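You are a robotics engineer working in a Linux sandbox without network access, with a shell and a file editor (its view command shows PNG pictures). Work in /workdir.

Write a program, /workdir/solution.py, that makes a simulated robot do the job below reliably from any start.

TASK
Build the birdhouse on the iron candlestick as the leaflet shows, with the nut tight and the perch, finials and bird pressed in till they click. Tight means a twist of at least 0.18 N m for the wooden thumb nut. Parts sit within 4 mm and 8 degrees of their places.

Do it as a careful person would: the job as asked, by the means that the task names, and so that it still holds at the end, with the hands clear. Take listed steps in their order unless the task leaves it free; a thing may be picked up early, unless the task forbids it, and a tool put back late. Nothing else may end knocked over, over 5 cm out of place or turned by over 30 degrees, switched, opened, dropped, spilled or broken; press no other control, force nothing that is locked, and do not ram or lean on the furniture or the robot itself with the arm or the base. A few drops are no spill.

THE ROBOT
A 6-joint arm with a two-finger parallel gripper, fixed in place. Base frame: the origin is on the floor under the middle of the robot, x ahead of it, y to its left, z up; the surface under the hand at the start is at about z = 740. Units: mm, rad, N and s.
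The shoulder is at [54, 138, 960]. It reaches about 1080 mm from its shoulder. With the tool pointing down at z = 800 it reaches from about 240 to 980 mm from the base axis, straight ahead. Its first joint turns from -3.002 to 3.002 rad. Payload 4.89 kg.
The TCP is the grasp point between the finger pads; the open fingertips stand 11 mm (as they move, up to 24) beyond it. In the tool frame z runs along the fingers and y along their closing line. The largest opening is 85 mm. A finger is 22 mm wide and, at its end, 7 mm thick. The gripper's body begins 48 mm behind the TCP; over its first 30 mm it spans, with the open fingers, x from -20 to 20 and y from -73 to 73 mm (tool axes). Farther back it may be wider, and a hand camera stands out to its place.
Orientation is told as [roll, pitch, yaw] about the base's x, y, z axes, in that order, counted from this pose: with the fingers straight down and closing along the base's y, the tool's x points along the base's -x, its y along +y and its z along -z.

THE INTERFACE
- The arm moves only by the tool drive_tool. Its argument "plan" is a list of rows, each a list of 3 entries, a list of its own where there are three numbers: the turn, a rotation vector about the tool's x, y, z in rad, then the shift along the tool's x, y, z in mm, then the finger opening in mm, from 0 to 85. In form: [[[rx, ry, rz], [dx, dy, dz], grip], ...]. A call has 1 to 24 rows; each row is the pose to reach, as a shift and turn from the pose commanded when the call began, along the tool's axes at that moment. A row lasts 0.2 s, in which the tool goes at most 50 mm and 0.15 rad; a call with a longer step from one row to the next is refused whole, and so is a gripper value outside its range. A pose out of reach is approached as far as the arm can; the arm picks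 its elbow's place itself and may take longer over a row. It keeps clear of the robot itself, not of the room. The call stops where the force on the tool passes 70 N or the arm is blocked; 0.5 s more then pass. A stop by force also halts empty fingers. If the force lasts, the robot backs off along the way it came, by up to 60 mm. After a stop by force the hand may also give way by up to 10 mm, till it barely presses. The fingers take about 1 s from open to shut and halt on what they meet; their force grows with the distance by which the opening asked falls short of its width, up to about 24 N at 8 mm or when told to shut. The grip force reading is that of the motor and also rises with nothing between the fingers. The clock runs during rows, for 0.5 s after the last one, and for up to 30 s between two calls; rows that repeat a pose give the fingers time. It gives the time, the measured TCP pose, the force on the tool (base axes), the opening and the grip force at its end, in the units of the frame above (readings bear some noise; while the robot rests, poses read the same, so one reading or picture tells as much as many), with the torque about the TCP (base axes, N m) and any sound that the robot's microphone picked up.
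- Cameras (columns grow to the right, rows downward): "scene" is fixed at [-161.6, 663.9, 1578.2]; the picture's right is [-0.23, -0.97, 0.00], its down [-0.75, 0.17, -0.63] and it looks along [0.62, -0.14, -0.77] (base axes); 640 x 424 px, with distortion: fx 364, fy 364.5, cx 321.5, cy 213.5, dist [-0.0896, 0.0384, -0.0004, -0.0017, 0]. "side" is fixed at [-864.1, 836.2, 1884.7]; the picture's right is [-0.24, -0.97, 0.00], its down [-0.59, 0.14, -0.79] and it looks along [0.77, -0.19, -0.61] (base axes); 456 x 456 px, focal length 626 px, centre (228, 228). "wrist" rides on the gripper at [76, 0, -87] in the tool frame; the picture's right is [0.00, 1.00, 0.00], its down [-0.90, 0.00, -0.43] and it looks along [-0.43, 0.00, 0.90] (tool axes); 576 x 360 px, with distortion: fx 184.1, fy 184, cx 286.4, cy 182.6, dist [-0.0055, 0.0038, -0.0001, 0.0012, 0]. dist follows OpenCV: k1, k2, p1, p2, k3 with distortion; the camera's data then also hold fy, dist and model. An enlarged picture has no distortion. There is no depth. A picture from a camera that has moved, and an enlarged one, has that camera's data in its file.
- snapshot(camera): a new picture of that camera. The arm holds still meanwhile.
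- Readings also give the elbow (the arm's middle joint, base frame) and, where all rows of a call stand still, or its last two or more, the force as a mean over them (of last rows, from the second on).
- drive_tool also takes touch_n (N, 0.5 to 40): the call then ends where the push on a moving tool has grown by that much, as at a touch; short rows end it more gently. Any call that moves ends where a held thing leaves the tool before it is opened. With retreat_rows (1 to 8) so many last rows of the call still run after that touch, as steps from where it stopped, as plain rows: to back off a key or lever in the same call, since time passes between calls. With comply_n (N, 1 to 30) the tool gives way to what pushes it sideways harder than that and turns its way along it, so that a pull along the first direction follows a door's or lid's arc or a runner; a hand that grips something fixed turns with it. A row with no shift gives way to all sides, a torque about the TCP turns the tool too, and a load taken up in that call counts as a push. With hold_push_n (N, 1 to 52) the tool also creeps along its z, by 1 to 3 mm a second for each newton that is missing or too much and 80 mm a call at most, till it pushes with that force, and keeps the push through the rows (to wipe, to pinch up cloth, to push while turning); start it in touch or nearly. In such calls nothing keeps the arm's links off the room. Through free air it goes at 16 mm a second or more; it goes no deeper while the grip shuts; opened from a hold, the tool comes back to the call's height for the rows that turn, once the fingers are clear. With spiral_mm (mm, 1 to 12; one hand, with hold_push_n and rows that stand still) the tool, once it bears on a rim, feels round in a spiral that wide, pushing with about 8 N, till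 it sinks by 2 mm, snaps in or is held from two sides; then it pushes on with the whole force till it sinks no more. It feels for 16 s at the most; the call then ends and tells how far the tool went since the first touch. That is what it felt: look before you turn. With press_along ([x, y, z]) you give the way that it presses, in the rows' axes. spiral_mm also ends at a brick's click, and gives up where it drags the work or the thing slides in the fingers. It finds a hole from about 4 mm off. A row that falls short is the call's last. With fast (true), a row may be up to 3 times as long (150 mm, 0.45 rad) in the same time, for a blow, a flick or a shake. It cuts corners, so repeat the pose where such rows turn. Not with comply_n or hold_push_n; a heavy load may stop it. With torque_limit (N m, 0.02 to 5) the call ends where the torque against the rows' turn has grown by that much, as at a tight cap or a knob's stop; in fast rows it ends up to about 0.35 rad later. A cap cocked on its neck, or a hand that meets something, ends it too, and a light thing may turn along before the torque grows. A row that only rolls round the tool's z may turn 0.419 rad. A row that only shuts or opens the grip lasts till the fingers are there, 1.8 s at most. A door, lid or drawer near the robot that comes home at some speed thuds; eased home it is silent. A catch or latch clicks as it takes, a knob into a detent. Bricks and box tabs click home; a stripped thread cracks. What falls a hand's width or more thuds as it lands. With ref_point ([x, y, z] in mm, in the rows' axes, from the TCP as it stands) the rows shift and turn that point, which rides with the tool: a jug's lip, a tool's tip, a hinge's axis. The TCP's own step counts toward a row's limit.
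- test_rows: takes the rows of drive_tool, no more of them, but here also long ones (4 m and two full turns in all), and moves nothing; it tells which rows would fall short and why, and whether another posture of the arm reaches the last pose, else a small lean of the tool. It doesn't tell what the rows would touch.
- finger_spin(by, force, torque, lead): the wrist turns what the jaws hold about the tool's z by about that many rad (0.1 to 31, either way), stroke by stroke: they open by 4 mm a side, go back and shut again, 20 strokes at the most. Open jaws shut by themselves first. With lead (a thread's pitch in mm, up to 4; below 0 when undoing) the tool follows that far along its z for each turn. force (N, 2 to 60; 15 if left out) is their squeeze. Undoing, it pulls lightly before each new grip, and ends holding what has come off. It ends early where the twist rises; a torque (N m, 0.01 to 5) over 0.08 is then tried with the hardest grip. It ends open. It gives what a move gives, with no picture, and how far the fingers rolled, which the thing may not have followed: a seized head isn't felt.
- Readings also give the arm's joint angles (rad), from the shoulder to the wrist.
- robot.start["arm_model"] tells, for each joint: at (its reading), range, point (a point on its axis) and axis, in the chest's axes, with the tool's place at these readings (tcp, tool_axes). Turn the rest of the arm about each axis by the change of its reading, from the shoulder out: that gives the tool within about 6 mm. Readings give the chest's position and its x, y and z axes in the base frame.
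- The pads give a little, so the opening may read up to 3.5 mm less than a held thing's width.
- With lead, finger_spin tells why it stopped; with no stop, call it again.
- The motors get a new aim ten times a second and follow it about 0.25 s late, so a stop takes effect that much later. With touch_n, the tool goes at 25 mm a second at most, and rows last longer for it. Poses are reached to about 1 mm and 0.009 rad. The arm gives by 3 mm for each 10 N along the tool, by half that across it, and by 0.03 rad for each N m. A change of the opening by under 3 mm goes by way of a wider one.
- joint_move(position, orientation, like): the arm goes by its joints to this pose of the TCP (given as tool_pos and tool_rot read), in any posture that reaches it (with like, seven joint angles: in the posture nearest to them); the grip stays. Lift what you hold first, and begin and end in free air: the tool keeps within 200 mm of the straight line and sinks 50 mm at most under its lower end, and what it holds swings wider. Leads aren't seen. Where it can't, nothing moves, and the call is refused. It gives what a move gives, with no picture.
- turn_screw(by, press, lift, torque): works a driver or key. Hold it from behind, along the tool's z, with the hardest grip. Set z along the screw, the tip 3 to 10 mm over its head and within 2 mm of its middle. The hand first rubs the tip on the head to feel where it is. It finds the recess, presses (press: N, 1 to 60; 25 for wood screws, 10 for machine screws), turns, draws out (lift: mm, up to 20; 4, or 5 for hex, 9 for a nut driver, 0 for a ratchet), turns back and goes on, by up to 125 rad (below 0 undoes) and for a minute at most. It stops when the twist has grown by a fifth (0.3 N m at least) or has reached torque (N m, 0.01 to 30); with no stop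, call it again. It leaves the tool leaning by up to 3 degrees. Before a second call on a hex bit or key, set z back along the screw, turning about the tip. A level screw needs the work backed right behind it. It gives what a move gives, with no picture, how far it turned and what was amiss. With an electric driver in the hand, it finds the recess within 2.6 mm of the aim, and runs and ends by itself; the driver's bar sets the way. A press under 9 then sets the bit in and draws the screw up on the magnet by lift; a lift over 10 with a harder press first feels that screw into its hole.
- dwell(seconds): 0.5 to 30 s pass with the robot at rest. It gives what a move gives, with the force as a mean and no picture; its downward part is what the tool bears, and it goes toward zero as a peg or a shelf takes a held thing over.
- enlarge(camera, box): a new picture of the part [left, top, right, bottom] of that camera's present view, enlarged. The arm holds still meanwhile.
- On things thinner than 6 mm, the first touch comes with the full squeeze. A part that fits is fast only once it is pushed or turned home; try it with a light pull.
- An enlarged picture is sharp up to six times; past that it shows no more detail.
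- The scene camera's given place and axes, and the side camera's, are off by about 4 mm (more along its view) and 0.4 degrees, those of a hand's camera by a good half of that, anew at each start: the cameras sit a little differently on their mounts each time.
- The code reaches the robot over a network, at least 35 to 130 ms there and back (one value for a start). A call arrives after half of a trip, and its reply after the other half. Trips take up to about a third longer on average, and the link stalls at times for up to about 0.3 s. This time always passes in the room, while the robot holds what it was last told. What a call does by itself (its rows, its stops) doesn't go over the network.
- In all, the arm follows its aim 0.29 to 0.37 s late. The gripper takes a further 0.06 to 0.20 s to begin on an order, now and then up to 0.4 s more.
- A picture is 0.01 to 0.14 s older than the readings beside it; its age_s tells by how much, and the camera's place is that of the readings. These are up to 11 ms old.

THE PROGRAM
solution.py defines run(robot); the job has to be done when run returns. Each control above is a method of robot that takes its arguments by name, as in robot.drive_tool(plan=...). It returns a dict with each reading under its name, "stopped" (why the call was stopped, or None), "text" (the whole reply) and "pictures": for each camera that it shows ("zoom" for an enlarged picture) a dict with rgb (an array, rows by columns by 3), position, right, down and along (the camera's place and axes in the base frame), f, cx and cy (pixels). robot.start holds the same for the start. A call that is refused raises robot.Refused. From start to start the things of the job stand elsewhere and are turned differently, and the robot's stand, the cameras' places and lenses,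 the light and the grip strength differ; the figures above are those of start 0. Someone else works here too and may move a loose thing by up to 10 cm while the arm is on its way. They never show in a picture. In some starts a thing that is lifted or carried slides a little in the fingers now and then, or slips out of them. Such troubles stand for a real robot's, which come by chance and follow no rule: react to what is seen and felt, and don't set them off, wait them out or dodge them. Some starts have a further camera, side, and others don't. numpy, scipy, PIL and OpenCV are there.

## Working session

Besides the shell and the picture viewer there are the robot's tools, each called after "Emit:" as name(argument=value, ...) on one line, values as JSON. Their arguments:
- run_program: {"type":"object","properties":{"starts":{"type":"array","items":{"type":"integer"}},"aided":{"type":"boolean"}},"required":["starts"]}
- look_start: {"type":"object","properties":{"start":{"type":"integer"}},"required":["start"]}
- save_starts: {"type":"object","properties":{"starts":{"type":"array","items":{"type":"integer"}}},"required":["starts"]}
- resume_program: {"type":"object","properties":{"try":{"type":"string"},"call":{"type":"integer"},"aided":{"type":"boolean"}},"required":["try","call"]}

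Start 0 reads:
time_s: 0.0
tool_pos: [538.0, 156.8, 1035.1]
tool_rot: [0.004, 0.0, 0.002]
force: [-1.4, 0.5, 0.1]
torque: [0.0, 0.01, 0.01]
grip_width: 85.4
gripper_force: 0.1
joint angles: [0.045, 0.019, 0.0, 1.831, 1.848, 1.567, 0.045]
elbow: [71.5, 6.9, 1384.4]
chest position: [-0.0, -0.2, 959.8]
chest axes: [[1.0, 0.0004, 0.0], [-0.0004, 1.0, 0.0], [0.0, 0.0, 1.0]]
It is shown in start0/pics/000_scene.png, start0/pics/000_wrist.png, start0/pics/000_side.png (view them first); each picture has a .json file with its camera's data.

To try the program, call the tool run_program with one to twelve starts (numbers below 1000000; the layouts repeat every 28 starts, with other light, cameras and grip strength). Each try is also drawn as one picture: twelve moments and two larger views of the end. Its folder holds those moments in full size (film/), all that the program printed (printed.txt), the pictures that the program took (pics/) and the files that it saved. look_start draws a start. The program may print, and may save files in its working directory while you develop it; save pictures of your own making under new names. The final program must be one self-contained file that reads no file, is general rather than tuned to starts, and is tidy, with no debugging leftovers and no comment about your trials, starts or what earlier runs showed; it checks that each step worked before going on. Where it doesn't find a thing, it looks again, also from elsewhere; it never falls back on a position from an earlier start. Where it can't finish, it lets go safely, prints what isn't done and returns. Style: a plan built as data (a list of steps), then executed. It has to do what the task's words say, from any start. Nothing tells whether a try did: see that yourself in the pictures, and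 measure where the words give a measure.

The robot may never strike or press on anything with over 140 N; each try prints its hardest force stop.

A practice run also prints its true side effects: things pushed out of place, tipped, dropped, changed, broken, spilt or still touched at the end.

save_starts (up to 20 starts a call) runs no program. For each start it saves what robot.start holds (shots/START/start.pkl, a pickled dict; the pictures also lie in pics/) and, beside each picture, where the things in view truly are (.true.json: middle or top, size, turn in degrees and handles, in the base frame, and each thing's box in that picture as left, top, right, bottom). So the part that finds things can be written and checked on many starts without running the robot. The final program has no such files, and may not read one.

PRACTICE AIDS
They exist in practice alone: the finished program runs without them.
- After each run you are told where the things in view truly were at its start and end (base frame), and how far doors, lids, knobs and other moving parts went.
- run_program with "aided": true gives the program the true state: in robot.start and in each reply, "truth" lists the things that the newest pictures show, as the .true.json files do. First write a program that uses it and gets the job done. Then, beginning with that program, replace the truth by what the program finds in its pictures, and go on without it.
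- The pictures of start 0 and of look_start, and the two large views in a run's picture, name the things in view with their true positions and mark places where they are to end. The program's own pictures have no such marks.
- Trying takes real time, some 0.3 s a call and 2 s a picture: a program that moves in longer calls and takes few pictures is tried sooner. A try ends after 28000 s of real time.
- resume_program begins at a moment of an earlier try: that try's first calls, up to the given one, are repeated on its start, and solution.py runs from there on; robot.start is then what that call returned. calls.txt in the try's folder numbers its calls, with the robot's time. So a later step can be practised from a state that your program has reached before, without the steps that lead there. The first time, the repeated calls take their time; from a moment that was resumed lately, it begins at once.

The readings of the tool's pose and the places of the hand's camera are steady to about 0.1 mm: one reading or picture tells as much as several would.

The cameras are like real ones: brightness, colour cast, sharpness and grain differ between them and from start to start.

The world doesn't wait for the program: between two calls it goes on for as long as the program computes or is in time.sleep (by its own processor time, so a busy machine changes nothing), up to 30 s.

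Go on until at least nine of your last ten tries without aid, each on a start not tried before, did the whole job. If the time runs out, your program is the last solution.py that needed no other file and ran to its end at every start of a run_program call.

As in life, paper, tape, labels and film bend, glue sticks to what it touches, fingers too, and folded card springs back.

```bash
cd /workdir; ls -laR . | head -50; cat start0/pics/*.json; nproc; free -g; python3 -V
```

```text
.:
total 16
drwxr-xr-x  4 agent agent 4096 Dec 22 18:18 .
drwxr-xr-x 22 root  root  4096 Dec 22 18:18 ..
drwxr-xr-x  2 agent agent 4096 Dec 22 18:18 pics
drwxr-xr-x  3 agent agent 4096 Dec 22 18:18 start0

./pics:
total 8
drwxr-xr-x 2 agent agent 4096 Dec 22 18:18 .
drwxr-xr-x 4 agent agent 4096 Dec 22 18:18 ..

./start0:
total 12
drwxr-xr-x 3 agent agent 4096 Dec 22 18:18 .
drwxr-xr-x 4 agent agent 4096 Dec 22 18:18 ..
drwxr-xr-x 2 agent agent 4096 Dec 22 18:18 pics

./start0/pics:
total 980
drwxr-xr-x 2 agent agent   4096 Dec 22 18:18 .
drwxr-xr-x 3 agent agent   4096 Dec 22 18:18 ..
-rw-r--r-- 1 agent agent    276 Jan  1  1970 000_scene.json
-rw-r--r-- 1 agent agent 375387 Jan  1  1970 000_scene.png
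-rw-r--r-- 1 agent agent    196 Jan  1  1970 000_side.json
-rw-r--r-- 1 agent agent 322878 Jan  1  1970 000_side.png
-rw-r--r-- 1 agent agent    271 Jan  1  1970 000_wrist.json
-rw-r--r-- 1 agent agent 280999 Jan  1  1970 000_wrist.png
{"position": [-161.6, 663.9, 1578.2], "right": [-0.2258, -0.9742, 0.0], "down": [-0.7547, 0.1749, -0.6323], "along": [0.616, -0.1428, -0.7747], "f": 364.0, "cx": 321.5, "cy": 213.5, "fy": 364.5, "dist": [-0.0896, 0.0384, -0.0004, -0.0017, 0], "model": "radial", "age_s": 0.03}{"position": [-864.1, 836.2, 1884.7], "right": [-0.237, -0.9715, 0.0], "down": [-0.5914, 0.1443, -0.7933], "along": [0.7707, -0.188, -0.6088], "f": 626.4, "cx": 228.0, "cy": 228.0, "age_s": 0.027}{"position": [463.0, 157.8, 1122.8], "right": [-0.0037, 1.0, 0.0038], "down": [0.9027, 0.0017, 0.4302], "along": [0.4302, 0.005, -0.9027], "f": 184.1, "cx": 286.4, "cy": 182.6, "fy": 184.0, "dist": [-0.0055, 0.0038, -0.0001, 0.0012, 0], "model": "radial", "age_s": 0.025}2
               total        used        free      shared  buff/cache   available
Mem:               3           0           3           0           0           3
Swap:              0           0           0
Python 3.13.15
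```

View /workdir/start0/pics/000_scene.png

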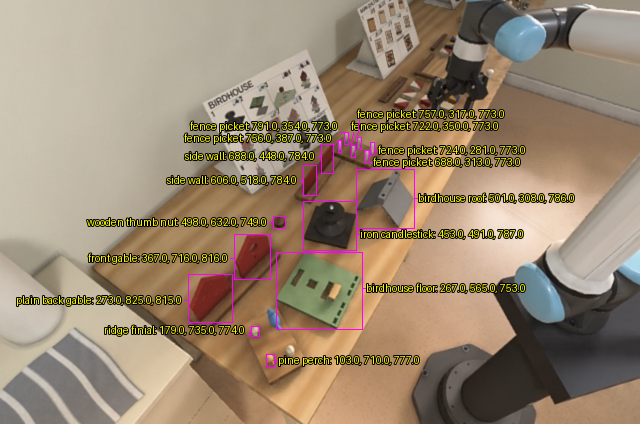

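View /workdir/start0/pics/000_wrist.png

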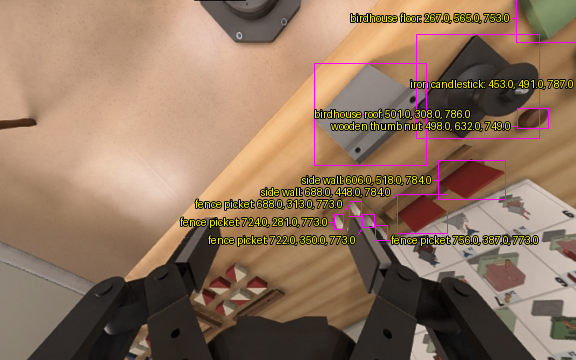

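View /workdir/start0/pics/000_side.png

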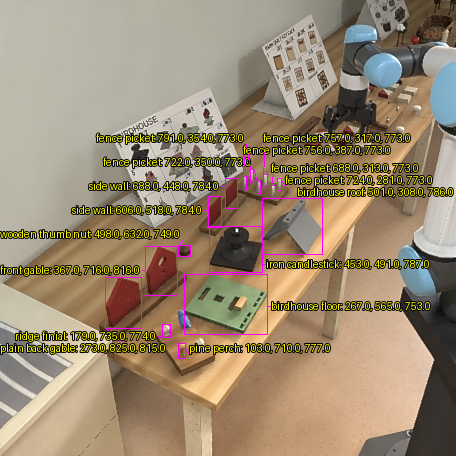

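Emit:
save_starts(starts=[0,1,2,3,4,5,6,7,8,9,10,11,12,13])

```text
shots/0: start.pkl, pics/000_scene.true.json, pics/000_wrist.true.json, pics/000_side.true.json
shots/1: start.pkl, pics/000_scene.true.json, pics/000_wrist.true.json, pics/000_side.true.json
shots/2: start.pkl, pics/000_scene.true.json, pics/000_wrist.true.json, pics/000_side.true.json
shots/3: start.pkl, pics/000_scene.true.json, pics/000_wrist.true.json, pics/000_side.true.json
shots/4: start.pkl, pics/000_scene.true.json, pics/000_wrist.true.json, pics/000_side.true.json
shots/5: start.pkl, pics/000_scene.true.json, pics/000_wrist.true.json, pics/000_side.true.json
shots/6: start.pkl, pics/000_scene.true.json, pics/000_wrist.true.json, pics/000_side.true.json
shots/7: start.pkl, pics/000_scene.true.json, pics/000_wrist.true.json, pics/000_side.true.json
shots/8: start.pkl, pics/000_scene.true.json, pics/000_wrist.true.json, pics/000_side.true.json
shots/9: start.pkl, pics/000_scene.true.json, pics/000_wrist.true.json, pics/000_side.true.json
shots/10: start.pkl, pics/000_scene.true.json, pics/000_wrist.true.json, pics/000_side.true.json
shots/11: start.pkl, pics/000_scene.true.json, pics/000_wrist.true.json, pics/000_side.true.json
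shots/12: start.pkl, pics/000_scene.true.json, pics/000_wrist.true.json, pics/000_side.true.json
shots/13: start.pkl, pics/000_scene.true.json, pics/000_wrist.true.json, pics/000_side.true.json
```

Emit:
look_start(start=1)

```text
time_s: 0.0
tool_pos: [573.6, 289.0, 1107.2]
tool_rot: [0.0, 0.0, 0.0]
force: [0.1, 0.0, 0.5]
torque: [0.0, -0.02, 0.01]
grip_width: 85.3
gripper_force: 0.1
joint angles: [0.283, 0.195, 0.0, 1.447, 1.642, 1.571, 0.283]
elbow: [138.6, 30.3, 1377.7]
chest position: [-0.1, 0.0, 960.0]
chest axes: [[1.0, 0.0, 0.0], [0.0, 1.0, 0.0], [0.0, 0.0, 1.0]]
pictures: runs/002_start1/pics/000_scene.png, runs/002_start1/pics/000_wrist.png, runs/002_start1/pics/000_side.png
```

```bash
cd /workdir; cat shots/0/pics/000_scene.true.json; echo; python3 -c "
import pickle
d=pickle.load(open('shots/0/start.pkl','rb'))
for k,v in d.items():
    if k!='pictures': print(k,':',v)
for k,v in d['pictures'].items(): print(k, {a:(b if a!='rgb' else b.shape) for a,b in v.items()})
"; pip list 2>/dev/null; which gcc g++ cc
```

```text
{"time_s": 0.0, "things": [{"name": "iron candlestick", "centre": [453.0, 491.0, 787.0], "size": [124.0, 124.0, 95.0], "yaw": -29.0, "tilt": 0, "foot_top_z": [740.0, 835.0], "box": [303, 201, 356, 250]}, {"name": "birdhouse floor", "centre": [267.0, 565.0, 753.0], "size": [152.0, 165.0, 27.0], "yaw": -39.0, "tilt": 0, "foot_top_z": [740.0, 767.0], "box": [276, 252, 362, 329]}, {"name": "plain back gable", "centre": [273.0, 825.0, 815.0], "size": [104.0, 133.0, 17.0], "yaw": -49.0, "tilt": 90, "foot_top_z": [749.0, 882.0], "box": [188, 274, 232, 322]}, {"name": "front gable", "centre": [367.0, 716.0, 816.0], "size": [104.0, 133.0, 17.0], "yaw": -49.0, "tilt": 90, "foot_top_z": [749.0, 882.0], "box": [234, 234, 270, 279]}, {"name": "side wall",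 "centre": [606.0, 518.0, 784.0], "size": [71.0, 6.0, 77.0], "yaw": -41.0, "tilt": 0, "foot_top_z": [746.0, 823.0], "box": [303, 165, 316, 195]}, {"name": "side wall", "centre": [688.0, 448.0, 784.0], "size": [71.0, 6.0, 77.0], "yaw": -41.0, "tilt": 0, "foot_top_z": [746.0, 823.0], "box": [321, 144, 333, 173]}, {"name": "birdhouse roof", "centre": [501.0, 308.0, 786.0], "size": [139.0, 128.0, 92.0], "yaw": -132.0, "tilt": 0, "foot_top_z": [740.0, 832.0], "box": [356, 169, 414, 228]}, {"name": "fence picket", "centre": [688.0, 313.0, 773.0], "size": [14.0, 6.0, 52.0], "yaw": -42.0, "tilt": 0, "foot_top_z": [747.0, 799.0], "box": [364, 150, 369, 162]}, {"name": "fence picket", "centre": [722.0, 350.0, 773.0], "size": [14.0, 6.0, 52.0], "yaw": -42.0, "tilt": 0, "foot_top_z": [747.0, 799.0], "box": [351, 145, 355, 157]}, {"name": "fence picket", "centre": [756.0, 387.0, 773.0], "size": [14.0, 6.0, 52.0], "yaw": -42.0, "tilt": 0, "foot_top_z": [747.0, 799.0], "box": [338, 140, 341, 152]}, {"name": "fence picket", "centre": [724.0, 281.0, 773.0], "size": [14.0, 6.0, 52.0], "yaw": -42.0, "tilt": 0, "foot_top_z": [747.0, 799.0], "box": [370, 142, 374, 154]}, {"name": "fence picket", "centre": [757.0, 317.0, 773.0], "size": [14.0, 6.0, 52.0], "yaw": -42.0, "tilt": 0, "foot_top_z": [747.0, 799.0], "box": [357, 137, 361, 148]}, {"name": "fence picket", "centre": [791.0, 354.0, 773.0], "size": [14.0, 6.0, 52.0], "yaw": -42.0, "tilt": 0, "foot_top_z": [747.0, 799.0], "box": [344, 132, 348, 144]}, {"name": "wooden thumb nut", "centre": [498.0, 632.0, 749.0], "size": [34.0, 34.0, 18.0], "yaw": -141.0, "tilt": 0, "foot_top_z": [740.0, 758.0], "box": [273, 216, 285, 228]}, {"name": "pine perch", "centre": [103.0, 710.0, 777.0], "size": [16.0, 16.0, 51.0], "yaw": -72.0, "tilt": 0, "foot_top_z":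 [751.0, 802.0], "box": [266, 354, 274, 367]}, {"name": "ridge finial", "centre": [179.0, 735.0, 774.0], "size": [17.0, 17.0, 45.0], "yaw": -72.0, "tilt": 0, "foot_top_z": [751.0, 796.0], "box": [251, 326, 259, 336]}]}
stopped : None
text : time_s: 0.0
tool_pos: [538.0, 156.8, 1035.1]
tool_rot: [0.004, 0.0, 0.002]
force: [-1.4, 0.5, 0.1]
torque: [0.0, 0.01, 0.01]
grip_width: 85.4
gripper_force: 0.1
joint angles: [0.045, 0.019, 0.0, 1.831, 1.848, 1.567, 0.045]
elbow: [71.5, 6.9, 1384.4]
chest position: [-0.0, -0.2, 959.8]
chest axes: [[1.0, 0.0004, 0.0], [-0.0004, 1.0, 0.0], [0.0, 0.0, 1.0]]
time_s : 0.0
tool_pos : [538.0, 156.8, 1035.1]
tool_rot : [0.004, 0.0, 0.002]
force : [-1.4, 0.5, 0.1]
torque : [0.0, 0.01, 0.01]
grip_width : 85.4
gripper_force : 0.1
joint angles : [0.045, 0.019, 0.0, 1.831, 1.848, 1.567, 0.045]
elbow : [71.5, 6.9, 1384.4]
chest position : [-0.0, -0.2, 959.8]
chest axes : [[1.0, 0.0004, 0.0], [-0.0004, 1.0, 0.0], [0.0, 0.0, 1.0]]
arm_model : {'at': [0.04555, 0.01868, 0.0, 1.83068, 1.84865, 1.56783, 0.04485], 'range': [[-2.96706, 2.96706], [-1.65806, 1.95477], [0.0, 0.0], [0.03491, 2.86234], [-1.15192, 4.76475], [-2.96706, 2.96706], [-3.05433, 3.05433]], 'point': [[60.0, 0.0, 0.0], [53.7, 137.9, 0.0], [53.7, 137.9, 0.0], [67.6, 7.4, 424.9], [444.1, 24.5, 317.2], [438.3, 151.4, 317.2], [538.1, 156.3, 217.1]], 'axis': [[0.0, 0.0, 1.0], [-0.0456, 0.999, 0.0], [0.0, 0.0, 0.0], [-0.0456, 0.999, 0.0], [0.0456, -0.999, 0.0], [-0.999, -0.0456, 0.0006], [-0.0007, 0.0029, -1.0]], 'slides': [False, False, False, False, False, False, False], 'tcp': [538.0, 156.7, 75.1], 'tool_axes': [[-1.0, -0.0008, 0.0007], [-0.0008, 1.0, 0.0029], [-0.0007, 0.0029, -1.0]]}
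scene {'position': array([-161.6,  663.9, 1578.2]), 'right': array([-0.2258, -0.9742,  0.    ]), 'down': array([-0.7547,  0.1749, -0.6323]), 'along': array([ 0.616 , -0.1428, -0.7747]), 'f': 364.0, 'cx': 321.5, 'cy': 213.5, 'fy': 364.5, 'dist': array([-0.0896,  0.0384, -0.0004, -0.0017,  0.    ]), 'model': 'radial', 'age_s': 0.03, 'rgb': (424, 640, 3)}
wrist {'position': array([ 463. ,  157.8, 1122.8]), 'right': array([-0.0037,  1.    ,  0.0038]), 'down': array([0.9027, 0.0017, 0.4302]), 'along': array([ 0.4302,  0.005 , -0.9027]), 'f': 184.1, 'cx': 286.4, 'cy': 182.6, 'fy': 184.0, 'dist': array([-0.0055,  0.0038, -0.0001,  0.0012,  0.    ]), 'model': 'radial', 'age_s': 0.025, 'rgb': (360, 576, 3)}
side {'position': array([-864.1,  836.2, 1884.7]), 'right': array([-0.237 , -0.9715,  0.    ]), 'down': array([-0.5914,  0.1443, -0.7933]), 'along': array([ 0.7707, -0.188 , -0.6088]), 'f': 626.4, 'cx': 228.0, 'cy': 228.0, 'age_s': 0.027, 'rgb': (456, 456, 3)}which: no gcc in (/usr/local/sbin:/usr/local/bin:/usr/sbin:/usr/bin:/sbin:/bin)
which: no g++ in (/usr/local/sbin:/usr/local/bin:/usr/sbin:/usr/bin:/sbin:/bin)
which: no cc in (/usr/local/sbin:/usr/local/bin:/usr/sbin:/usr/bin:/sbin:/bin)
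```

View /workdir/runs/002_start1/pics/000_scene.png

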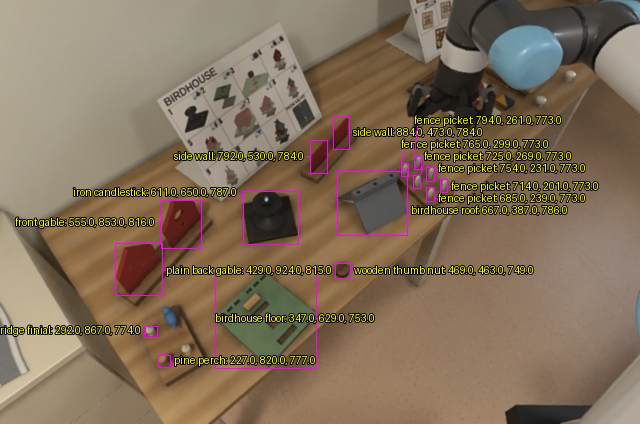

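```bash
cd /workdir; cat > solution.py <<'E'
import numpy as np
def run(robot):
    print([m for m in dir(robot) if not m.startswith('_')])
    for t in robot.start.get('truth',[]): print(t)
    for box in ([195,45,345,175],[200,70,280,150],[260,45,340,125],[220,110,300,180],[270,90,345,165],[270,240,370,335],[180,225,280,330],[235,295,315,385],[295,190,365,255],[345,160,425,235],[290,120,390,205],[262,206,296,238]):
        r=robot.enlarge(camera='scene',box=box)
        print({k:(v if k!='rgb' else v.shape) for k,v in r['pictures']['zoom'].items()})
    print(r['text'])
E
python3 - <<'E'
import json,glob
for s in range(14):
    seen={}
    print('---',s)
    for f in glob.glob(f'shots/{s}/pics/*.true.json'):
        for t in json.load(open(f))['things']:
            seen[(t['name'],tuple(t['centre']))]=t
    for k in sorted(seen): 
        t=seen[k]; print(t['name'],t['centre'],t['size'],t['yaw'],t['tilt'],t['foot_top_z'], {a:b for a,b in t.items() if a not in ('name','centre','size','yaw','tilt','foot_top_z','box')})
    if s==3: break
E
```

```text
--- 0
birdhouse floor [267.0, 565.0, 753.0] [152.0, 165.0, 27.0] -39.0 0 [740.0, 767.0] {}
birdhouse roof [501.0, 308.0, 786.0] [139.0, 128.0, 92.0] -132.0 0 [740.0, 832.0] {}
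fence picket [688.0, 313.0, 773.0] [14.0, 6.0, 52.0] -42.0 0 [747.0, 799.0] {}
fence picket [722.0, 350.0, 773.0] [14.0, 6.0, 52.0] -42.0 0 [747.0, 799.0] {}
fence picket [724.0, 281.0, 773.0] [14.0, 6.0, 52.0] -42.0 0 [747.0, 799.0] {}
fence picket [756.0, 387.0, 773.0] [14.0, 6.0, 52.0] -42.0 0 [747.0, 799.0] {}
fence picket [757.0, 317.0, 773.0] [14.0, 6.0, 52.0] -42.0 0 [747.0, 799.0] {}
fence picket [791.0, 354.0, 773.0] [14.0, 6.0, 52.0] -42.0 0 [747.0, 799.0] {}
front gable [367.0, 716.0, 816.0] [104.0, 133.0, 17.0] -49.0 90 [749.0, 882.0] {}
iron candlestick [453.0, 491.0, 787.0] [124.0, 124.0, 95.0] -29.0 0 [740.0, 835.0] {}
pine perch [103.0, 710.0, 777.0] [16.0, 16.0, 51.0] -72.0 0 [751.0, 802.0] {}
plain back gable [273.0, 825.0, 815.0] [104.0, 133.0, 17.0] -49.0 90 [749.0, 882.0] {}
ridge finial [179.0, 735.0, 774.0] [17.0, 17.0, 45.0] -72.0 0 [751.0, 796.0] {}
side wall [606.0, 518.0, 784.0] [71.0, 6.0, 77.0] -41.0 0 [746.0, 823.0] {}
side wall [688.0, 448.0, 784.0] [71.0, 6.0, 77.0] -41.0 0 [746.0, 823.0] {}
wooden thumb nut [498.0, 632.0, 749.0] [34.0, 34.0, 18.0] -141.0 0 [740.0, 758.0] {}
--- 1
birdhouse floor [347.0, 629.0, 753.0] [152.0, 165.0, 27.0] 142.0 0 [740.0, 767.0] {}
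birdhouse roof [667.0, 387.0, 786.0] [139.0, 128.0, 92.0] 34.0 0 [740.0, 832.0] {}
fence picket [685.0, 239.0, 773.0] [14.0, 6.0, 52.0] -53.0 0 [747.0, 799.0] {}
fence picket [714.0, 201.0, 773.0] [14.0, 6.0, 52.0] -53.0 0 [747.0, 799.0] {}
fence picket [725.0, 269.0, 773.0] [14.0, 6.0, 52.0] -53.0 0 [747.0, 799.0] {}
fence picket [754.0, 231.0, 773.0] [14.0, 6.0, 52.0] -53.0 0 [747.0, 799.0] {}
fence picket [765.0, 299.0, 773.0] [14.0, 6.0, 52.0] -53.0 0 [747.0, 799.0] {}
fence picket [794.0, 261.0, 773.0] [14.0, 6.0, 52.0] -53.0 0 [747.0, 799.0] {}
front gable [555.0, 853.0, 816.0] [104.0, 133.0, 17.0] -29.0 90 [749.0, 882.0] {}
iron candlestick [611.0, 650.0, 787.0] [124.0, 124.0, 95.0] -165.0 0 [740.0, 835.0] {}
pine perch [227.0, 820.0, 777.0] [16.0, 16.0, 51.0] -54.0 0 [751.0, 802.0] {}
plain back gable [429.0, 924.0, 815.0] [104.0, 133.0, 17.0] -29.0 90 [749.0, 882.0] {}
ridge finial [292.0, 867.0, 774.0] [17.0, 17.0, 45.0] -54.0 0 [751.0, 796.0] {}
side wall [792.0, 530.0, 784.0] [71.0, 6.0, 77.0] -32.0 0 [746.0, 823.0] {}
side wall [884.0, 473.0, 784.0] [71.0, 6.0, 77.0] -32.0 0 [746.0, 823.0] {}
wooden thumb nut [469.0, 463.0, 749.0] [34.0, 34.0, 18.0] -168.0 0 [740.0, 758.0] {}
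--- 2
birdhouse floor [389.0, 611.0, 753.0] [152.0, 165.0, 27.0] 31.0 0 [740.0, 767.0] {}
birdhouse roof [610.0, 321.0, 786.0] [139.0, 128.0, 92.0] 144.0 0 [740.0, 832.0] {}
fence picket [686.0, 163.0, 773.0] [14.0, 6.0, 52.0] -23.0 0 [747.0, 799.0] {}
fence picket [706.0, 209.0, 773.0] [14.0, 6.0, 52.0] -23.0 0 [747.0, 799.0] {}
fence picket [726.0, 255.0, 773.0] [14.0, 6.0, 52.0] -23.0 0 [747.0, 799.0] {}
fence picket [730.0, 144.0, 773.0] [14.0, 6.0, 52.0] -23.0 0 [747.0, 799.0] {}
fence picket [750.0, 190.0, 773.0] [14.0, 6.0, 52.0] -23.0 0 [747.0, 799.0] {}
fence picket [770.0, 236.0, 773.0] [14.0, 6.0, 52.0] -23.0 0 [747.0, 799.0] {}
front gable [527.0, 741.0, 816.0] [104.0, 133.0, 17.0] -42.0 90 [749.0, 882.0] {}
iron candlestick [633.0, 570.0, 787.0] [124.0, 124.0, 95.0] -56.0 0 [740.0, 835.0] {}
pine perch [237.0, 738.0, 777.0] [16.0, 16.0, 51.0] -31.0 0 [751.0, 802.0] {}
plain back gable [420.0, 837.0, 815.0] [104.0, 133.0, 17.0] -42.0 90 [749.0, 882.0] {}
ridge finial [278.0, 807.0, 774.0] [17.0, 17.0, 45.0] -31.0 0 [751.0, 796.0] {}
side wall [770.0, 459.0, 784.0] [71.0, 6.0, 77.0] -44.0 0 [746.0, 823.0] {}
side wall [847.0, 383.0, 784.0] [71.0, 6.0, 77.0] -44.0 0 [746.0, 823.0] {}
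wooden thumb nut [481.0, 486.0, 749.0] [34.0, 34.0, 18.0] -117.0 0 [740.0, 758.0] {}
--- 3
birdhouse floor [241.0, 640.0, 753.0] [152.0, 165.0, 27.0] -53.0 0 [740.0, 767.0] {}
birdhouse roof [522.0, 390.0, 786.0] [139.0, 128.0, 92.0] -154.0 0 [740.0, 832.0] {}
fence picket [585.0, 260.0, 773.0] [14.0, 6.0, 52.0] -40.0 0 [747.0, 799.0] {}
fence picket [617.0, 298.0, 773.0] [14.0, 6.0, 52.0] -40.0 0 [747.0, 799.0] {}
fence picket [622.0, 229.0, 773.0] [14.0, 6.0, 52.0] -40.0 0 [747.0, 799.0] {}
fence picket [649.0, 337.0, 773.0] [14.0, 6.0, 52.0] -40.0 0 [747.0, 799.0] {}
fence picket [654.0, 268.0, 773.0] [14.0, 6.0, 52.0] -40.0 0 [747.0, 799.0] {}
fence picket [686.0, 306.0, 773.0] [14.0, 6.0, 52.0] -40.0 0 [747.0, 799.0] {}
front gable [501.0, 874.0, 816.0] [104.0, 133.0, 17.0] -20.0 90 [749.0, 882.0] {}
iron candlestick [470.0, 623.0, 787.0] [124.0, 124.0, 95.0] -134.0 0 [740.0, 835.0] {}
pine perch [166.0, 844.0, 777.0] [16.0, 16.0, 51.0] -38.0 0 [751.0, 802.0] {}
plain back gable [366.0, 923.0, 815.0] [104.0, 133.0, 17.0] -20.0 90 [749.0, 882.0] {}
ridge finial [214.0, 907.0, 774.0] [17.0, 17.0, 45.0] -38.0 0 [751.0, 796.0] {}
side wall [652.0, 560.0, 784.0] [71.0, 6.0, 77.0] -54.0 0 [746.0, 823.0] {}
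side wall [715.0, 472.0, 784.0] [71.0, 6.0, 77.0] -54.0 0 [746.0, 823.0] {}
wooden thumb nut [354.0, 421.0, 749.0] [34.0, 34.0, 18.0] -8.0 0 [740.0, 758.0] {}
```

Emit:
run_program(starts=[0], aided=true)

```text
start 0: the program ran to its end; ended at 1 s after 12 calls; force stops 0; side effects: none; picture: runs/003_start0/film.png
truly, at the start (base frame, mm): iron candlestick middle [453.0, 491.0, 787.0], turned -29.0 degrees; birdhouse floor middle [267.0, 565.0, 753.0], turned -39.0 degrees; plain back gable middle [273.0, 825.0, 815.0], turned -49.0 degrees; front gable middle [367.0, 716.0, 816.0], turned -49.0 degrees; side wall middle [606.0, 518.0, 784.0], turned -41.0 degrees; side wall middle [688.0, 448.0, 784.0], turned -41.0 degrees; birdhouse roof middle [501.0, 308.0, 786.0], turned -132.0 degrees; fence picket middle [688.0, 313.0, 773.0], turned -42.0 degrees; fence picket middle [722.0, 350.0, 773.0], turned -42.0 degrees; fence picket middle [756.0, 387.0, 773.0], turned -42.0 degrees; fence picket middle [724.0, 281.0, 773.0], turned -42.0 degrees; fence picket middle [757.0, 317.0, 773.0], turned -42.0 degrees; fence picket middle [791.0, 354.0, 773.0], turned -42.0 degrees; wooden thumb nut middle [498.0, 632.0, 749.0], turned -141.0 degrees; pine perch middle [103.0, 710.0, 777.0], turned -72.0 degrees; ridge finial middle [179.0, 735.0, 774.0], turned -72.0 degrees
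truly, at the end (base frame, mm): iron candlestick middle [453.0, 491.0, 787.0], turned -29.0 degrees; birdhouse floor middle [267.0, 565.0, 753.0], turned -39.0 degrees; plain back gable middle [273.0, 825.0, 815.0], turned -49.0 degrees; front gable middle [367.0, 716.0, 816.0], turned -49.0 degrees; side wall middle [606.0, 518.0, 784.0], turned -41.0 degrees; side wall middle [688.0, 448.0, 784.0], turned -41.0 degrees; birdhouse roof middle [501.0, 308.0, 786.0], turned -132.0 degrees; fence picket middle [688.0, 313.0, 773.0], turned -42.0 degrees; fence picket middle [722.0, 350.0, 773.0], turned -42.0 degrees; fence picket middle [756.0, 387.0, 773.0], turned -42.0 degrees; fence picket middle [724.0, 281.0, 773.0], turned -42.0 degrees; fence picket middle [757.0, 317.0, 773.0], turned -42.0 degrees; fence picket middle [791.0, 354.0, 773.0], turned -42.0 degrees; wooden thumb nut middle [498.0, 632.0, 749.0], turned -141.0 degrees; pine perch middle [103.0, 710.0, 777.0], turned -72.0 degrees; ridge finial middle [179.0, 735.0, 774.0], turned -72.0 degrees
1749, -0.6323]), 'along': array([ 0.616 , -0.1428, -0.7747]), 'f': 1860.2, 'cx': 431.2, 'cy': 876.3, 'age_s': 0.019, 'rgb': (422, 640, 3)}
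{'position': array([-161.6,  663.9, 1578.2]), 'right': array([-0.2258, -0.9742,  0.    ]), 'down': array([-0.7547,  0.1749, -0.6323]), 'along': array([ 0.616 , -0.1428, -0.7747]), 'f': 2161.3, 'cx': 688.5, 'cy': 621.3, 'age_s': 0.046, 'rgb': (422, 640, 3)}
{'position': array([-161.6,  663.9, 1578.2]), 'right': array([-0.2258, -0.9742,  0.    ]), 'down': array([-0.7547,  0.1749, -0.6323]), 'along': array([ 0.616 , -0.1428, -0.7747]), 'f': 2019.8, 'cx': 398.1, 'cy': 691.7, 'age_s': 0.015, 'rgb': (422, 640, 3)}
{'position': array([-161.6,  663.9, 1578.2]), 'right': array([-0.2258, -0.9742,  0.    ]), 'down': array([-0.7547,  0.1749, -0.6323]), 'along': array([ 0.616 , -0.1428, -0.7747]), 'f': 1595.0, 'cx': 326.1, 'cy': -116.0, 'age_s': 0.019, 'rgb': (422, 640, 3)}
{'position': array([-161.6,  663.9, 1578.2]), 'right': array([-0.2258, -0.9742,  0.    ]), 'down': array([-0.7547,  0.1749, -0.6323]), 'along': array([ 0.616 , -0.1428, -0.7747]), 'f': 1433.9, 'cx': 685.6, 'cy': -45.5, 'age_s': 0.032, 'rgb': (422, 640, 3)}
{'position': array([-161.6,  663.9, 1578.2]), 'right': array([-0.2258, -0.9742,  0.    ]), 'down': array([-0.7547,  0.1749, -0.6323]), 'along': array([ 0.616 , -0.1428, -0.7747]), 'f': 1644.8, 'cx': 534.0, 'cy': -369.7, 'age_s': 0.035, 'rgb': (422, 640, 3)}
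{'position': array([-161.6,  663.9, 1578.2]), 'right': array([-0.2258, -0.9742,  0.    ]), 'down': array([-0.7547,  0.1749, -0.6323]), 'along': array([ 0.616 , -0.1428, -0.7747]), 'f': 2360.9, 'cx': 264.5, 'cy': 152.6, 'age_s': 0.038, 'rgb': (422, 640, 3)}
{'position': array([-161.6,  663.9, 1578.2]), 'right': array([-0.2258, -0.9742,  0.    ]), 'down': array([-0.7547,  0.1749, -0.6323]), 'along': array([ 0.616 , -0.1428, -0.7747]), 'f': 2033.6, 'cx': -37.9, 'cy': 301.3, 'age_s': 0.018, 'rgb': (422, 640, 3)}
{'position': array([-161.6,  663.9, 1578.2]), 'right': array([-0.2258, -0.9742,  0.    ]), 'down': array([-0.7547,  0.1749, -0.6323]), 'along': array([ 0.616 , -0.1428, -0.7747]), 'f': 1793.1, 'cx': 227.2, 'cy': 464.2, 'age_s': 0.044, 'rgb': (422, 640, 3)}
{'position': array([-161.6,  663.9, 1578.2]), 'right': array([-0.2258, -0.9742,  0.    ]), 'down': array([-0.7547,  0.1749, -0.6323]), 'along': array([ 0.616 , -0.1428, -0.7747]), 'f': 4810.6, 'cx': 882.5, 'cy': 98.7, 'age_s': 0.024, 'rgb': (422, 640, 3)}
13.22 times; it has an f, cx and cy of its own
```

```bash
cd /workdir; ls runs/003_start0 runs/003_start0/*/; head -c 1500 runs/003_start0/printed.txt; cat runs/003_start0/calls.txt
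```

```text
runs/003_start0:
calls.txt
film
film.png
pics
printed.txt
solution.py

runs/003_start0/film/:
00_0s.png
01_0s.png
02_0s.png
03_0s.png
04_0s.png
05_0s.png
06_1s.png
07_1s.png
08_1s.png
09_1s.png
10_1s.png
11_1s.png

runs/003_start0/pics/:
000_scene.json
000_scene.png
000_side.json
000_side.png
000_wrist.json
000_wrist.png
001_zoom.json
001_zoom.png
002_zoom.json
002_zoom.png
003_zoom.json
003_zoom.png
004_zoom.json
004_zoom.png
005_zoom.json
005_zoom.png
006_zoom.json
006_zoom.png
007_zoom.json
007_zoom.png
008_zoom.json
008_zoom.png
009_zoom.json
009_zoom.png
010_zoom.json
010_zoom.png
011_zoom.json
011_zoom.png
012_zoom.json
012_zoom.png
['Refused', 'start']
{'name': 'iron candlestick', 'centre': [453.0, 491.0, 787.0], 'size': [124.0, 124.0, 95.0], 'yaw': -29.0, 'tilt': 0, 'foot_top_z': [740.0, 835.0]}
{'name': 'birdhouse floor', 'centre': [267.0, 565.0, 753.0], 'size': [152.0, 165.0, 27.0], 'yaw': -39.0, 'tilt': 0, 'foot_top_z': [740.0, 767.0]}
{'name': 'plain back gable', 'centre': [273.0, 825.0, 815.0], 'size': [104.0, 133.0, 17.0], 'yaw': -49.0, 'tilt': 90, 'foot_top_z': [749.0, 882.0]}
{'name': 'front gable', 'centre': [367.0, 716.0, 816.0], 'size': [104.0, 133.0, 17.0], 'yaw': -49.0, 'tilt': 90, 'foot_top_z': [749.0, 882.0]}
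{'name': 'side wall', 'centre': [606.0, 518.0, 784.0], 'size': [71.0, 6.0, 77.0], 'yaw': -41.0, 'tilt': 0, 'foot_top_z': [746.0, 823.0]}
{'name': 'side wall', 'centre': [688.0, 448.0, 784.0], 'size': [71.0, 6.0, 77.0], 'yaw': -41.0, 'tilt': 0, 'foot_top_z': [746.0, 823.0]}
{'name': 'birdhouse roof', 'centre': [501.0, 308.0, 786.0], 'size': [139.0, 128.0, 92.0], 'yaw': -132.0, 'tilt': 0, 'foot_top_z': [740.0, 832.0]}
{'name': 'fence picket', 'centre': [688.0, 313.0, 773.0], 'size': [14.0, 6.0, 52.0], 'yaw': -42.0, 'tilt': 0, 'foot_top_z': [747.0, 799.0]}
{'name': 'fence picket', 'centre': [722.0, 350.0, 773.0], 'size': [14.0, 6.0, 52.0], 'yaw': -42.0, 'tilt': 0, 'foot_top_z': [747.0, 799.0]}
{'name': 'fence picket', 'centre': [756.0, 387.0, 773.0], 'size': [14.0, 6.0, 52.0], 'yaw': -42.0, 'tilt': 0, 'foot_top_z': [747.0, 799.0]}
{'name': 'fence picket', 'centre': [724.0, 281.0, 773.01 0.1 s enlarge
2 0.1 s enlarge
3 0.2 s enlarge
4 0.3 s enlarge
5 0.4 s enlarge
6 0.5 s enlarge
7 0.6 s enlarge
8 0.6 s enlarge
9 0.7 s enlarge
10 0.8 s enlarge
11 0.8 s enlarge
12 0.9 s enlarge
```

View /workdir/runs/003_start0/film.png

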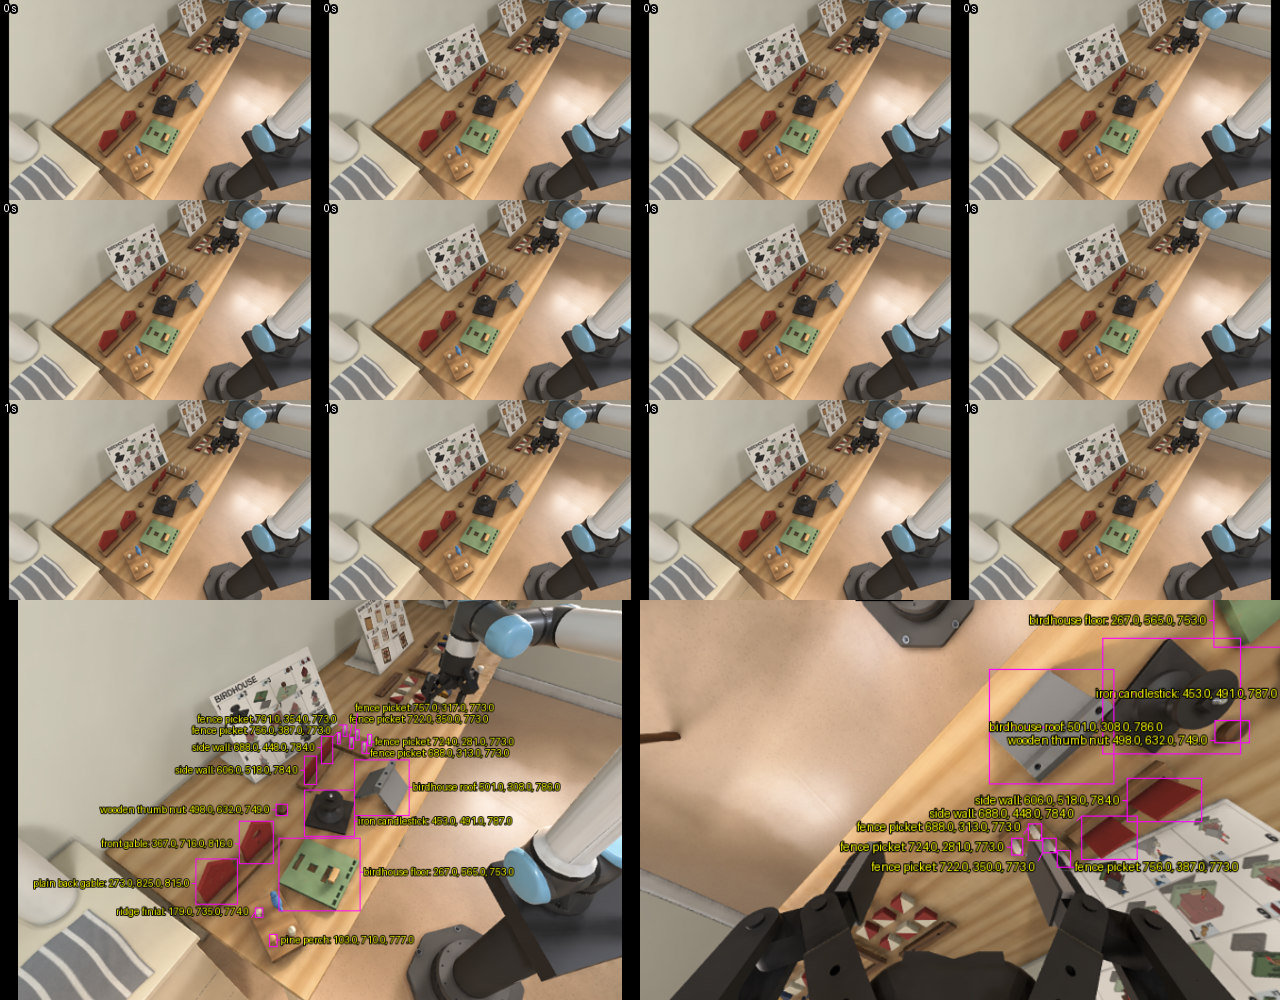

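View /workdir/runs/003_start0/pics/001_zoom.png

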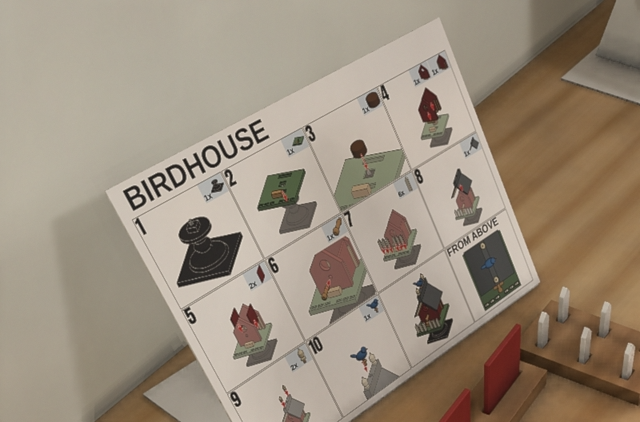

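```bash
cd /workdir; cat > mont.py <<'E'
import sys,cv2,numpy as np
def mont(files,out,cols=2,scale=1.0):
    ims=[cv2.imread(f) if isinstance(f,str) else f for f in files]
    if scale!=1: ims=[cv2.resize(i,None,fx=scale,fy=scale,interpolation=cv2.INTER_AREA if scale<1 else cv2.INTER_CUBIC) for i in ims]
    h=max(i.shape[0] for i in ims); w=max(i.shape[1] for i in ims)
    rows=(len(ims)+cols-1)//cols
    M=np.zeros((rows*h,cols*w,3),np.uint8)
    for k,i in enumerate(ims):
        M[(k//cols)*h:(k//cols)*h+i.shape[0],(k%cols)*w:(k%cols)*w+i.shape[1]]=i
    cv2.imwrite(out,M)
if __name__=='__main__':
    mont(sys.argv[4:],sys.argv[1],int(sys.argv[2]),float(sys.argv[3]))
E
P=runs/003_start0/pics; python3 mont.py /tmp/m.png 2 1 $P/006_zoom.png $P/007_zoom.png $P/008_zoom.png $P/009_zoom.png $P/010_zoom.png $P/011_zoom.png
```

```text
(no output)
```

View /tmp/m.png

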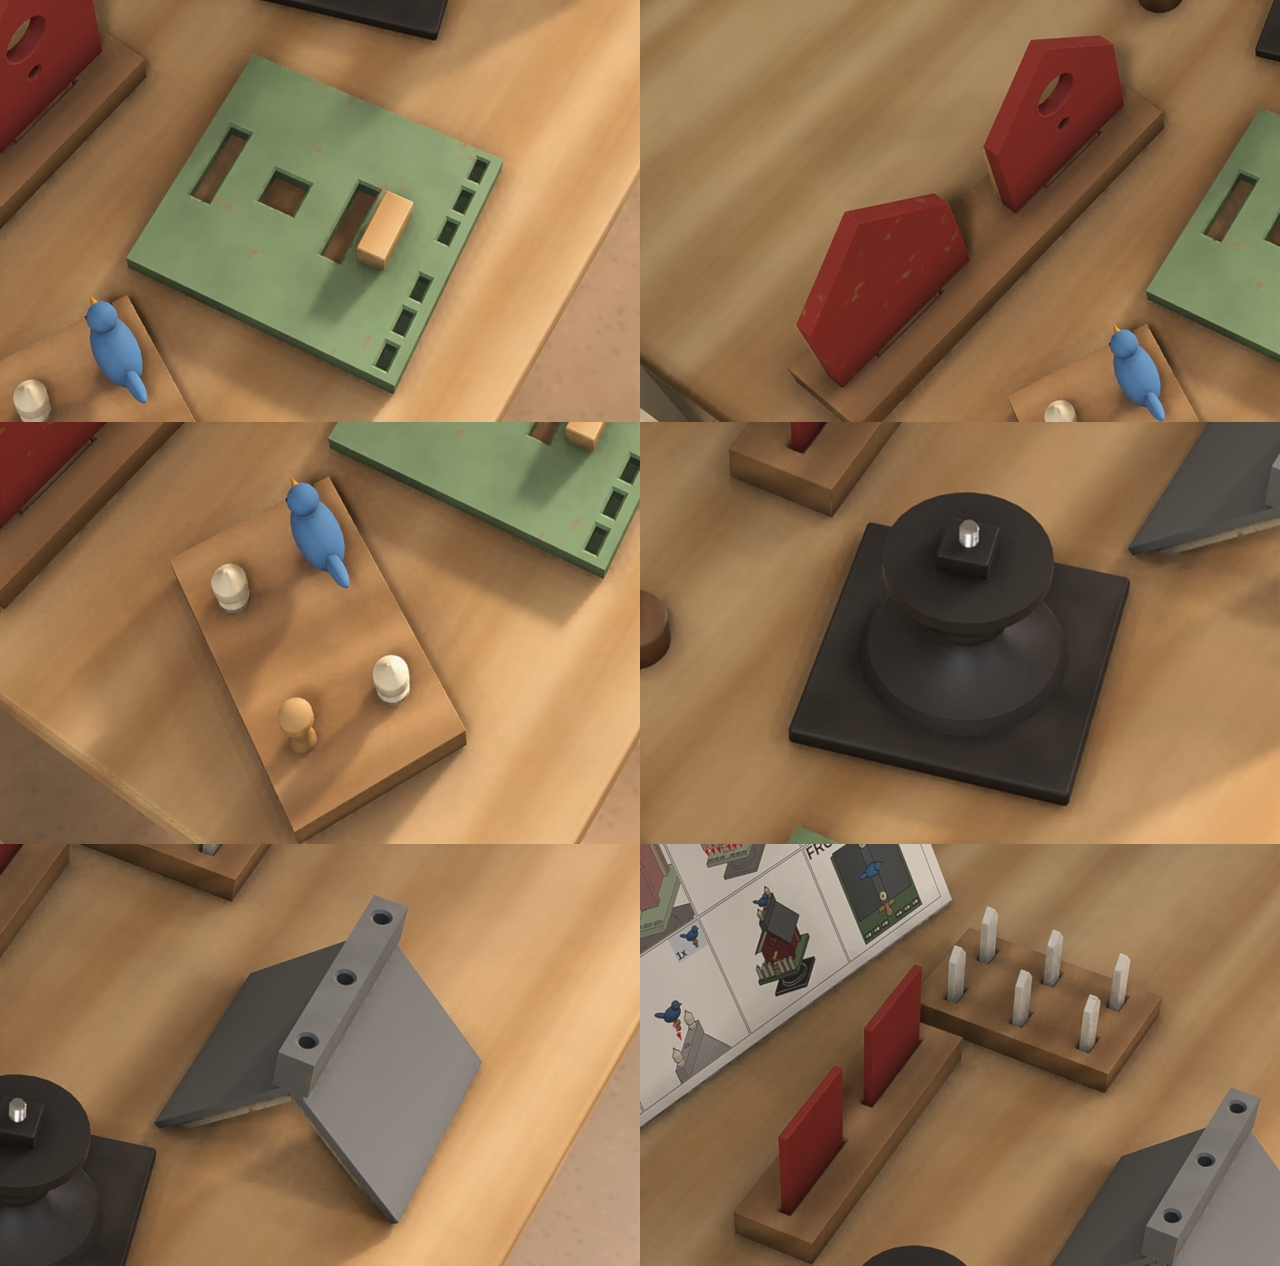

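```bash
cd /workdir; mkdir -p dev; cat > dev/lib0.py <<'E'
import numpy as np, cv2, math, pickle, time
from scipy.spatial.transform import Rotation as Rot
R0=np.diag([-1.,1.,-1.])
def rz(a): return Rot.from_rotvec([0,0,a]).as_matrix()
def ry(a): return Rot.from_rotvec([0,a,0]).as_matrix()
def rx(a): return Rot.from_rotvec([a,0,0]).as_matrix()
def toR(rpy): return Rot.from_euler('xyz',rpy).as_matrix()@R0
def torpy(R): return Rot.from_matrix(R@R0.T).as_euler('xyz')
def down(yaw,pitch=0.): return rz(yaw)@ry(pitch)@R0
rad=math.radians
np.set_printoptions(precision=2,suppress=True,linewidth=160)
class Arm:
    def __init__(s,robot):
        s.r=robot; s.take(robot.start); s.grip=85. if s.w>80 else s.w; s.log=[]
    def take(s,d):
        s.d=d
        if 'tool_pos' in d:
            s.p=np.array(d['tool_pos'],float); s.R=toR(d['tool_rot']); s.w=d['grip_width']; s.f=np.array(d['force']); s.q=np.array(d['joint angles'])
        return d
    def rows(s,p,R,grip,step=40.,astep=0.13):
        dp=s.R.T@(np.asarray(p,float)-s.p); rv=Rot.from_matrix(s.R.T@R).as_rotvec()
        n=max(1,math.ceil(np.linalg.norm(dp)/step),math.ceil(np.linalg.norm(rv)/astep))
        return [[(rv*k/n).tolist(),(dp*k/n).tolist(),grip] for k in range(1,n+1)]
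    def go(s,p,R=None,grip=None,step=40.,**kw):
        if R is None: R=s.R
        if grip is not None: s.grip=grip
        while True:
            rows=s.rows(p,R,s.grip,step)
            d=s.take(s.r.drive_tool(plan=rows[:24],**kw))
            if len(rows)<=24 or d['stopped']: return d
    def setgrip(s,g):
        s.grip=g
        return s.take(s.r.drive_tool(plan=[[[0,0,0],[0,0,0],g]]))
    def say(s,t=''):
        print(t,'| t',s.d.get('time_s'),'p',s.p,'rpy',np.degrees(torpy(s.R)),'F',s.f,'T',s.d.get('torque'),'w',s.w,'gf',s.d.get('gripper_force'),'stop',s.d['stopped'],'q',s.q)
    def snap(s,cam='wrist'):
        d=s.r.snapshot(camera=cam); s.lastsnap=d
        return d['pictures'][cam]
    def zoom(s,box,cam='wrist'):
        d=s.r.enlarge(camera=cam,box=[float(b) for b in box]); s.lastsnap=d
        return d['pictures']['zoom']
CAM=np.array([76.,0,-87.]); CAMDIR=np.array([-0.43,0,0.9028])
def look_pose(target,dist,R):
    return np.asarray(target,float)-R@(CAM+CAMDIR*dist)
E
cat > dev/e1.py <<'E'
def run(robot):
    a=Arm(robot)
    R=down(rad(48),rad(-30))
    p=look_pose([735,640,860],330,R)
    print(p)
    a.go([p[0],p[1],1080],R); a.say()
    print(a.d['text']); print(a.d.keys(), a.d['pictures'].keys())
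    a.go(p,R); a.say()
    a.snap()
    print(a.lastsnap['text'])
    for y in (70,140,210):
        for x in (140,240,340):
            a.zoom([x,y,x+120,y+75])
E
cat dev/lib0.py dev/e1.py > solution.py
```

```text
(no output)
```

Emit:
run_program(starts=[0], aided=true)

```text
start 0: the program ran to its end; ended at 5 s after 12 calls; force stops 0; side effects: none; picture: runs/004_start0/film.png
truly, at the start (base frame, mm): iron candlestick middle [453.0, 491.0, 787.0], turned -29.0 degrees; birdhouse floor middle [267.0, 565.0, 753.0], turned -39.0 degrees; plain back gable middle [273.0, 825.0, 815.0], turned -49.0 degrees; front gable middle [367.0, 716.0, 816.0], turned -49.0 degrees; side wall middle [606.0, 518.0, 784.0], turned -41.0 degrees; side wall middle [688.0, 448.0, 784.0], turned -41.0 degrees; birdhouse roof middle [501.0, 308.0, 786.0], turned -132.0 degrees; fence picket middle [688.0, 313.0, 773.0], turned -42.0 degrees; fence picket middle [722.0, 350.0, 773.0], turned -42.0 degrees; fence picket middle [756.0, 387.0, 773.0], turned -42.0 degrees; fence picket middle [724.0, 281.0, 773.0], turned -42.0 degrees; fence picket middle [757.0, 317.0, 773.0], turned -42.0 degrees; fence picket middle [791.0, 354.0, 773.0], turned -42.0 degrees; wooden thumb nut middle [498.0, 632.0, 749.0], turned -141.0 degrees; pine perch middle [103.0, 710.0, 777.0], turned -72.0 degrees; ridge finial middle [179.0, 735.0, 774.0], turned -72.0 degrees
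truly, at the end (base frame, mm): iron candlestick middle [453.0, 491.0, 787.0], turned -29.0 degrees; birdhouse floor middle [267.0, 565.0, 753.0], turned -39.0 degrees; plain back gable middle [273.0, 825.0, 815.0], turned -49.0 degrees; front gable middle [367.0, 716.0, 816.0], turned -49.0 degrees; side wall middle [606.0, 518.0, 784.0], turned -41.0 degrees; side wall middle [688.0, 448.0, 784.0], turned -41.0 degrees; birdhouse roof middle [501.0, 308.0, 786.0], turned -132.0 degrees; fence picket middle [688.0, 313.0, 773.0], turned -42.0 degrees; fence picket middle [722.0, 350.0, 773.0], turned -42.0 degrees; fence picket middle [756.0, 387.0, 773.0], turned -42.0 degrees; fence picket middle [724.0, 281.0, 773.0], turned -42.0 degrees; fence picket middle [757.0, 317.0, 773.0], turned -42.0 degrees; fence picket middle [791.0, 354.0, 773.0], turned -42.0 degrees; wooden thumb nut middle [498.0, 632.0, 749.0], turned -141.0 degrees; pine perch middle [103.0, 710.0, 777.0], turned -72.0 degrees; ridge finial middle [179.0, 735.0, 774.0], turned -72.0 degrees
[ 626.24  519.21 1009.72]
 | t 2.8 p [ 625.6  519.8 1080.2] rpy [  0.11 -29.91  47.78] F [-0.1 -0.1  1.1] T [-0.02, 0.02, -0.01] w 85.4 gf 0.0 stop None q [ 0.52  0.41  0.    1.44  2.35  1.41 -0.28]
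time_s: 2.8
tool_pos: [625.6, 519.8, 1080.2]
tool_rot: [0.002, -0.522, 0.834]
force: [-0.1, -0.1, 1.1]
torque: [-0.02, 0.02, -0.01]
grip_width: 85.4
gripper_force: 0.0
joint angles: [0.517, 0.41, 0.0, 1.44, 2.349, 1.414, -0.278]
elbow: [204.2, 88.4, 1348.4]
joints allow a turn about the tool's z of: [3.316, -2.793]
chest position: [-0.0, -0.2, 959.8]
chest axes: [[1.0, 0.0001, 0.0], [-0.0001, 1.0, 0.0], [0.0, 0.0, 1.0]]
dict_keys(['stopped', 'text', 'time_s', 'tool_pos', 'tool_rot', 'force', 'torque', 'grip_width', 'gripper_force', 'joint angles', 'elbow', "joints allow a turn about the tool's z of", 'chest position', 'chest axes', 'truth', 'pictures']) dict_keys([])
 | t 3.9 p [ 627.4  518.8 1009.1] rpy [  0.11 -30.08  47.78] F [ 0.8  0.2 -0.6] T [0.02, 0.02, 0.0] w 85.4 gf 0.0 stop None q [ 0.52  0.47  0.    1.55  2.52  1.41 -0.28]
taken
```

```bash
cd /workdir; ls runs/004_start0/pics/*.png; P=runs/004_start0/pics; python3 mont.py /tmp/m.png 3 1 $P/*_zoom.png; python3 -c "
import cv2
cv2.imwrite('/tmp/m.png',cv2.imread('/tmp/m.png')[::-1,::-1])"
```

```text
runs/004_start0/pics/000_scene.png
runs/004_start0/pics/000_side.png
runs/004_start0/pics/000_wrist.png
runs/004_start0/pics/003_wrist.png
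runs/004_start0/pics/004_zoom.png
runs/004_start0/pics/005_zoom.png
runs/004_start0/pics/006_zoom.png
runs/004_start0/pics/007_zoom.png
runs/004_start0/pics/008_zoom.png
runs/004_start0/pics/009_zoom.png
runs/004_start0/pics/010_zoom.png
runs/004_start0/pics/011_zoom.png
runs/004_start0/pics/012_zoom.png
```

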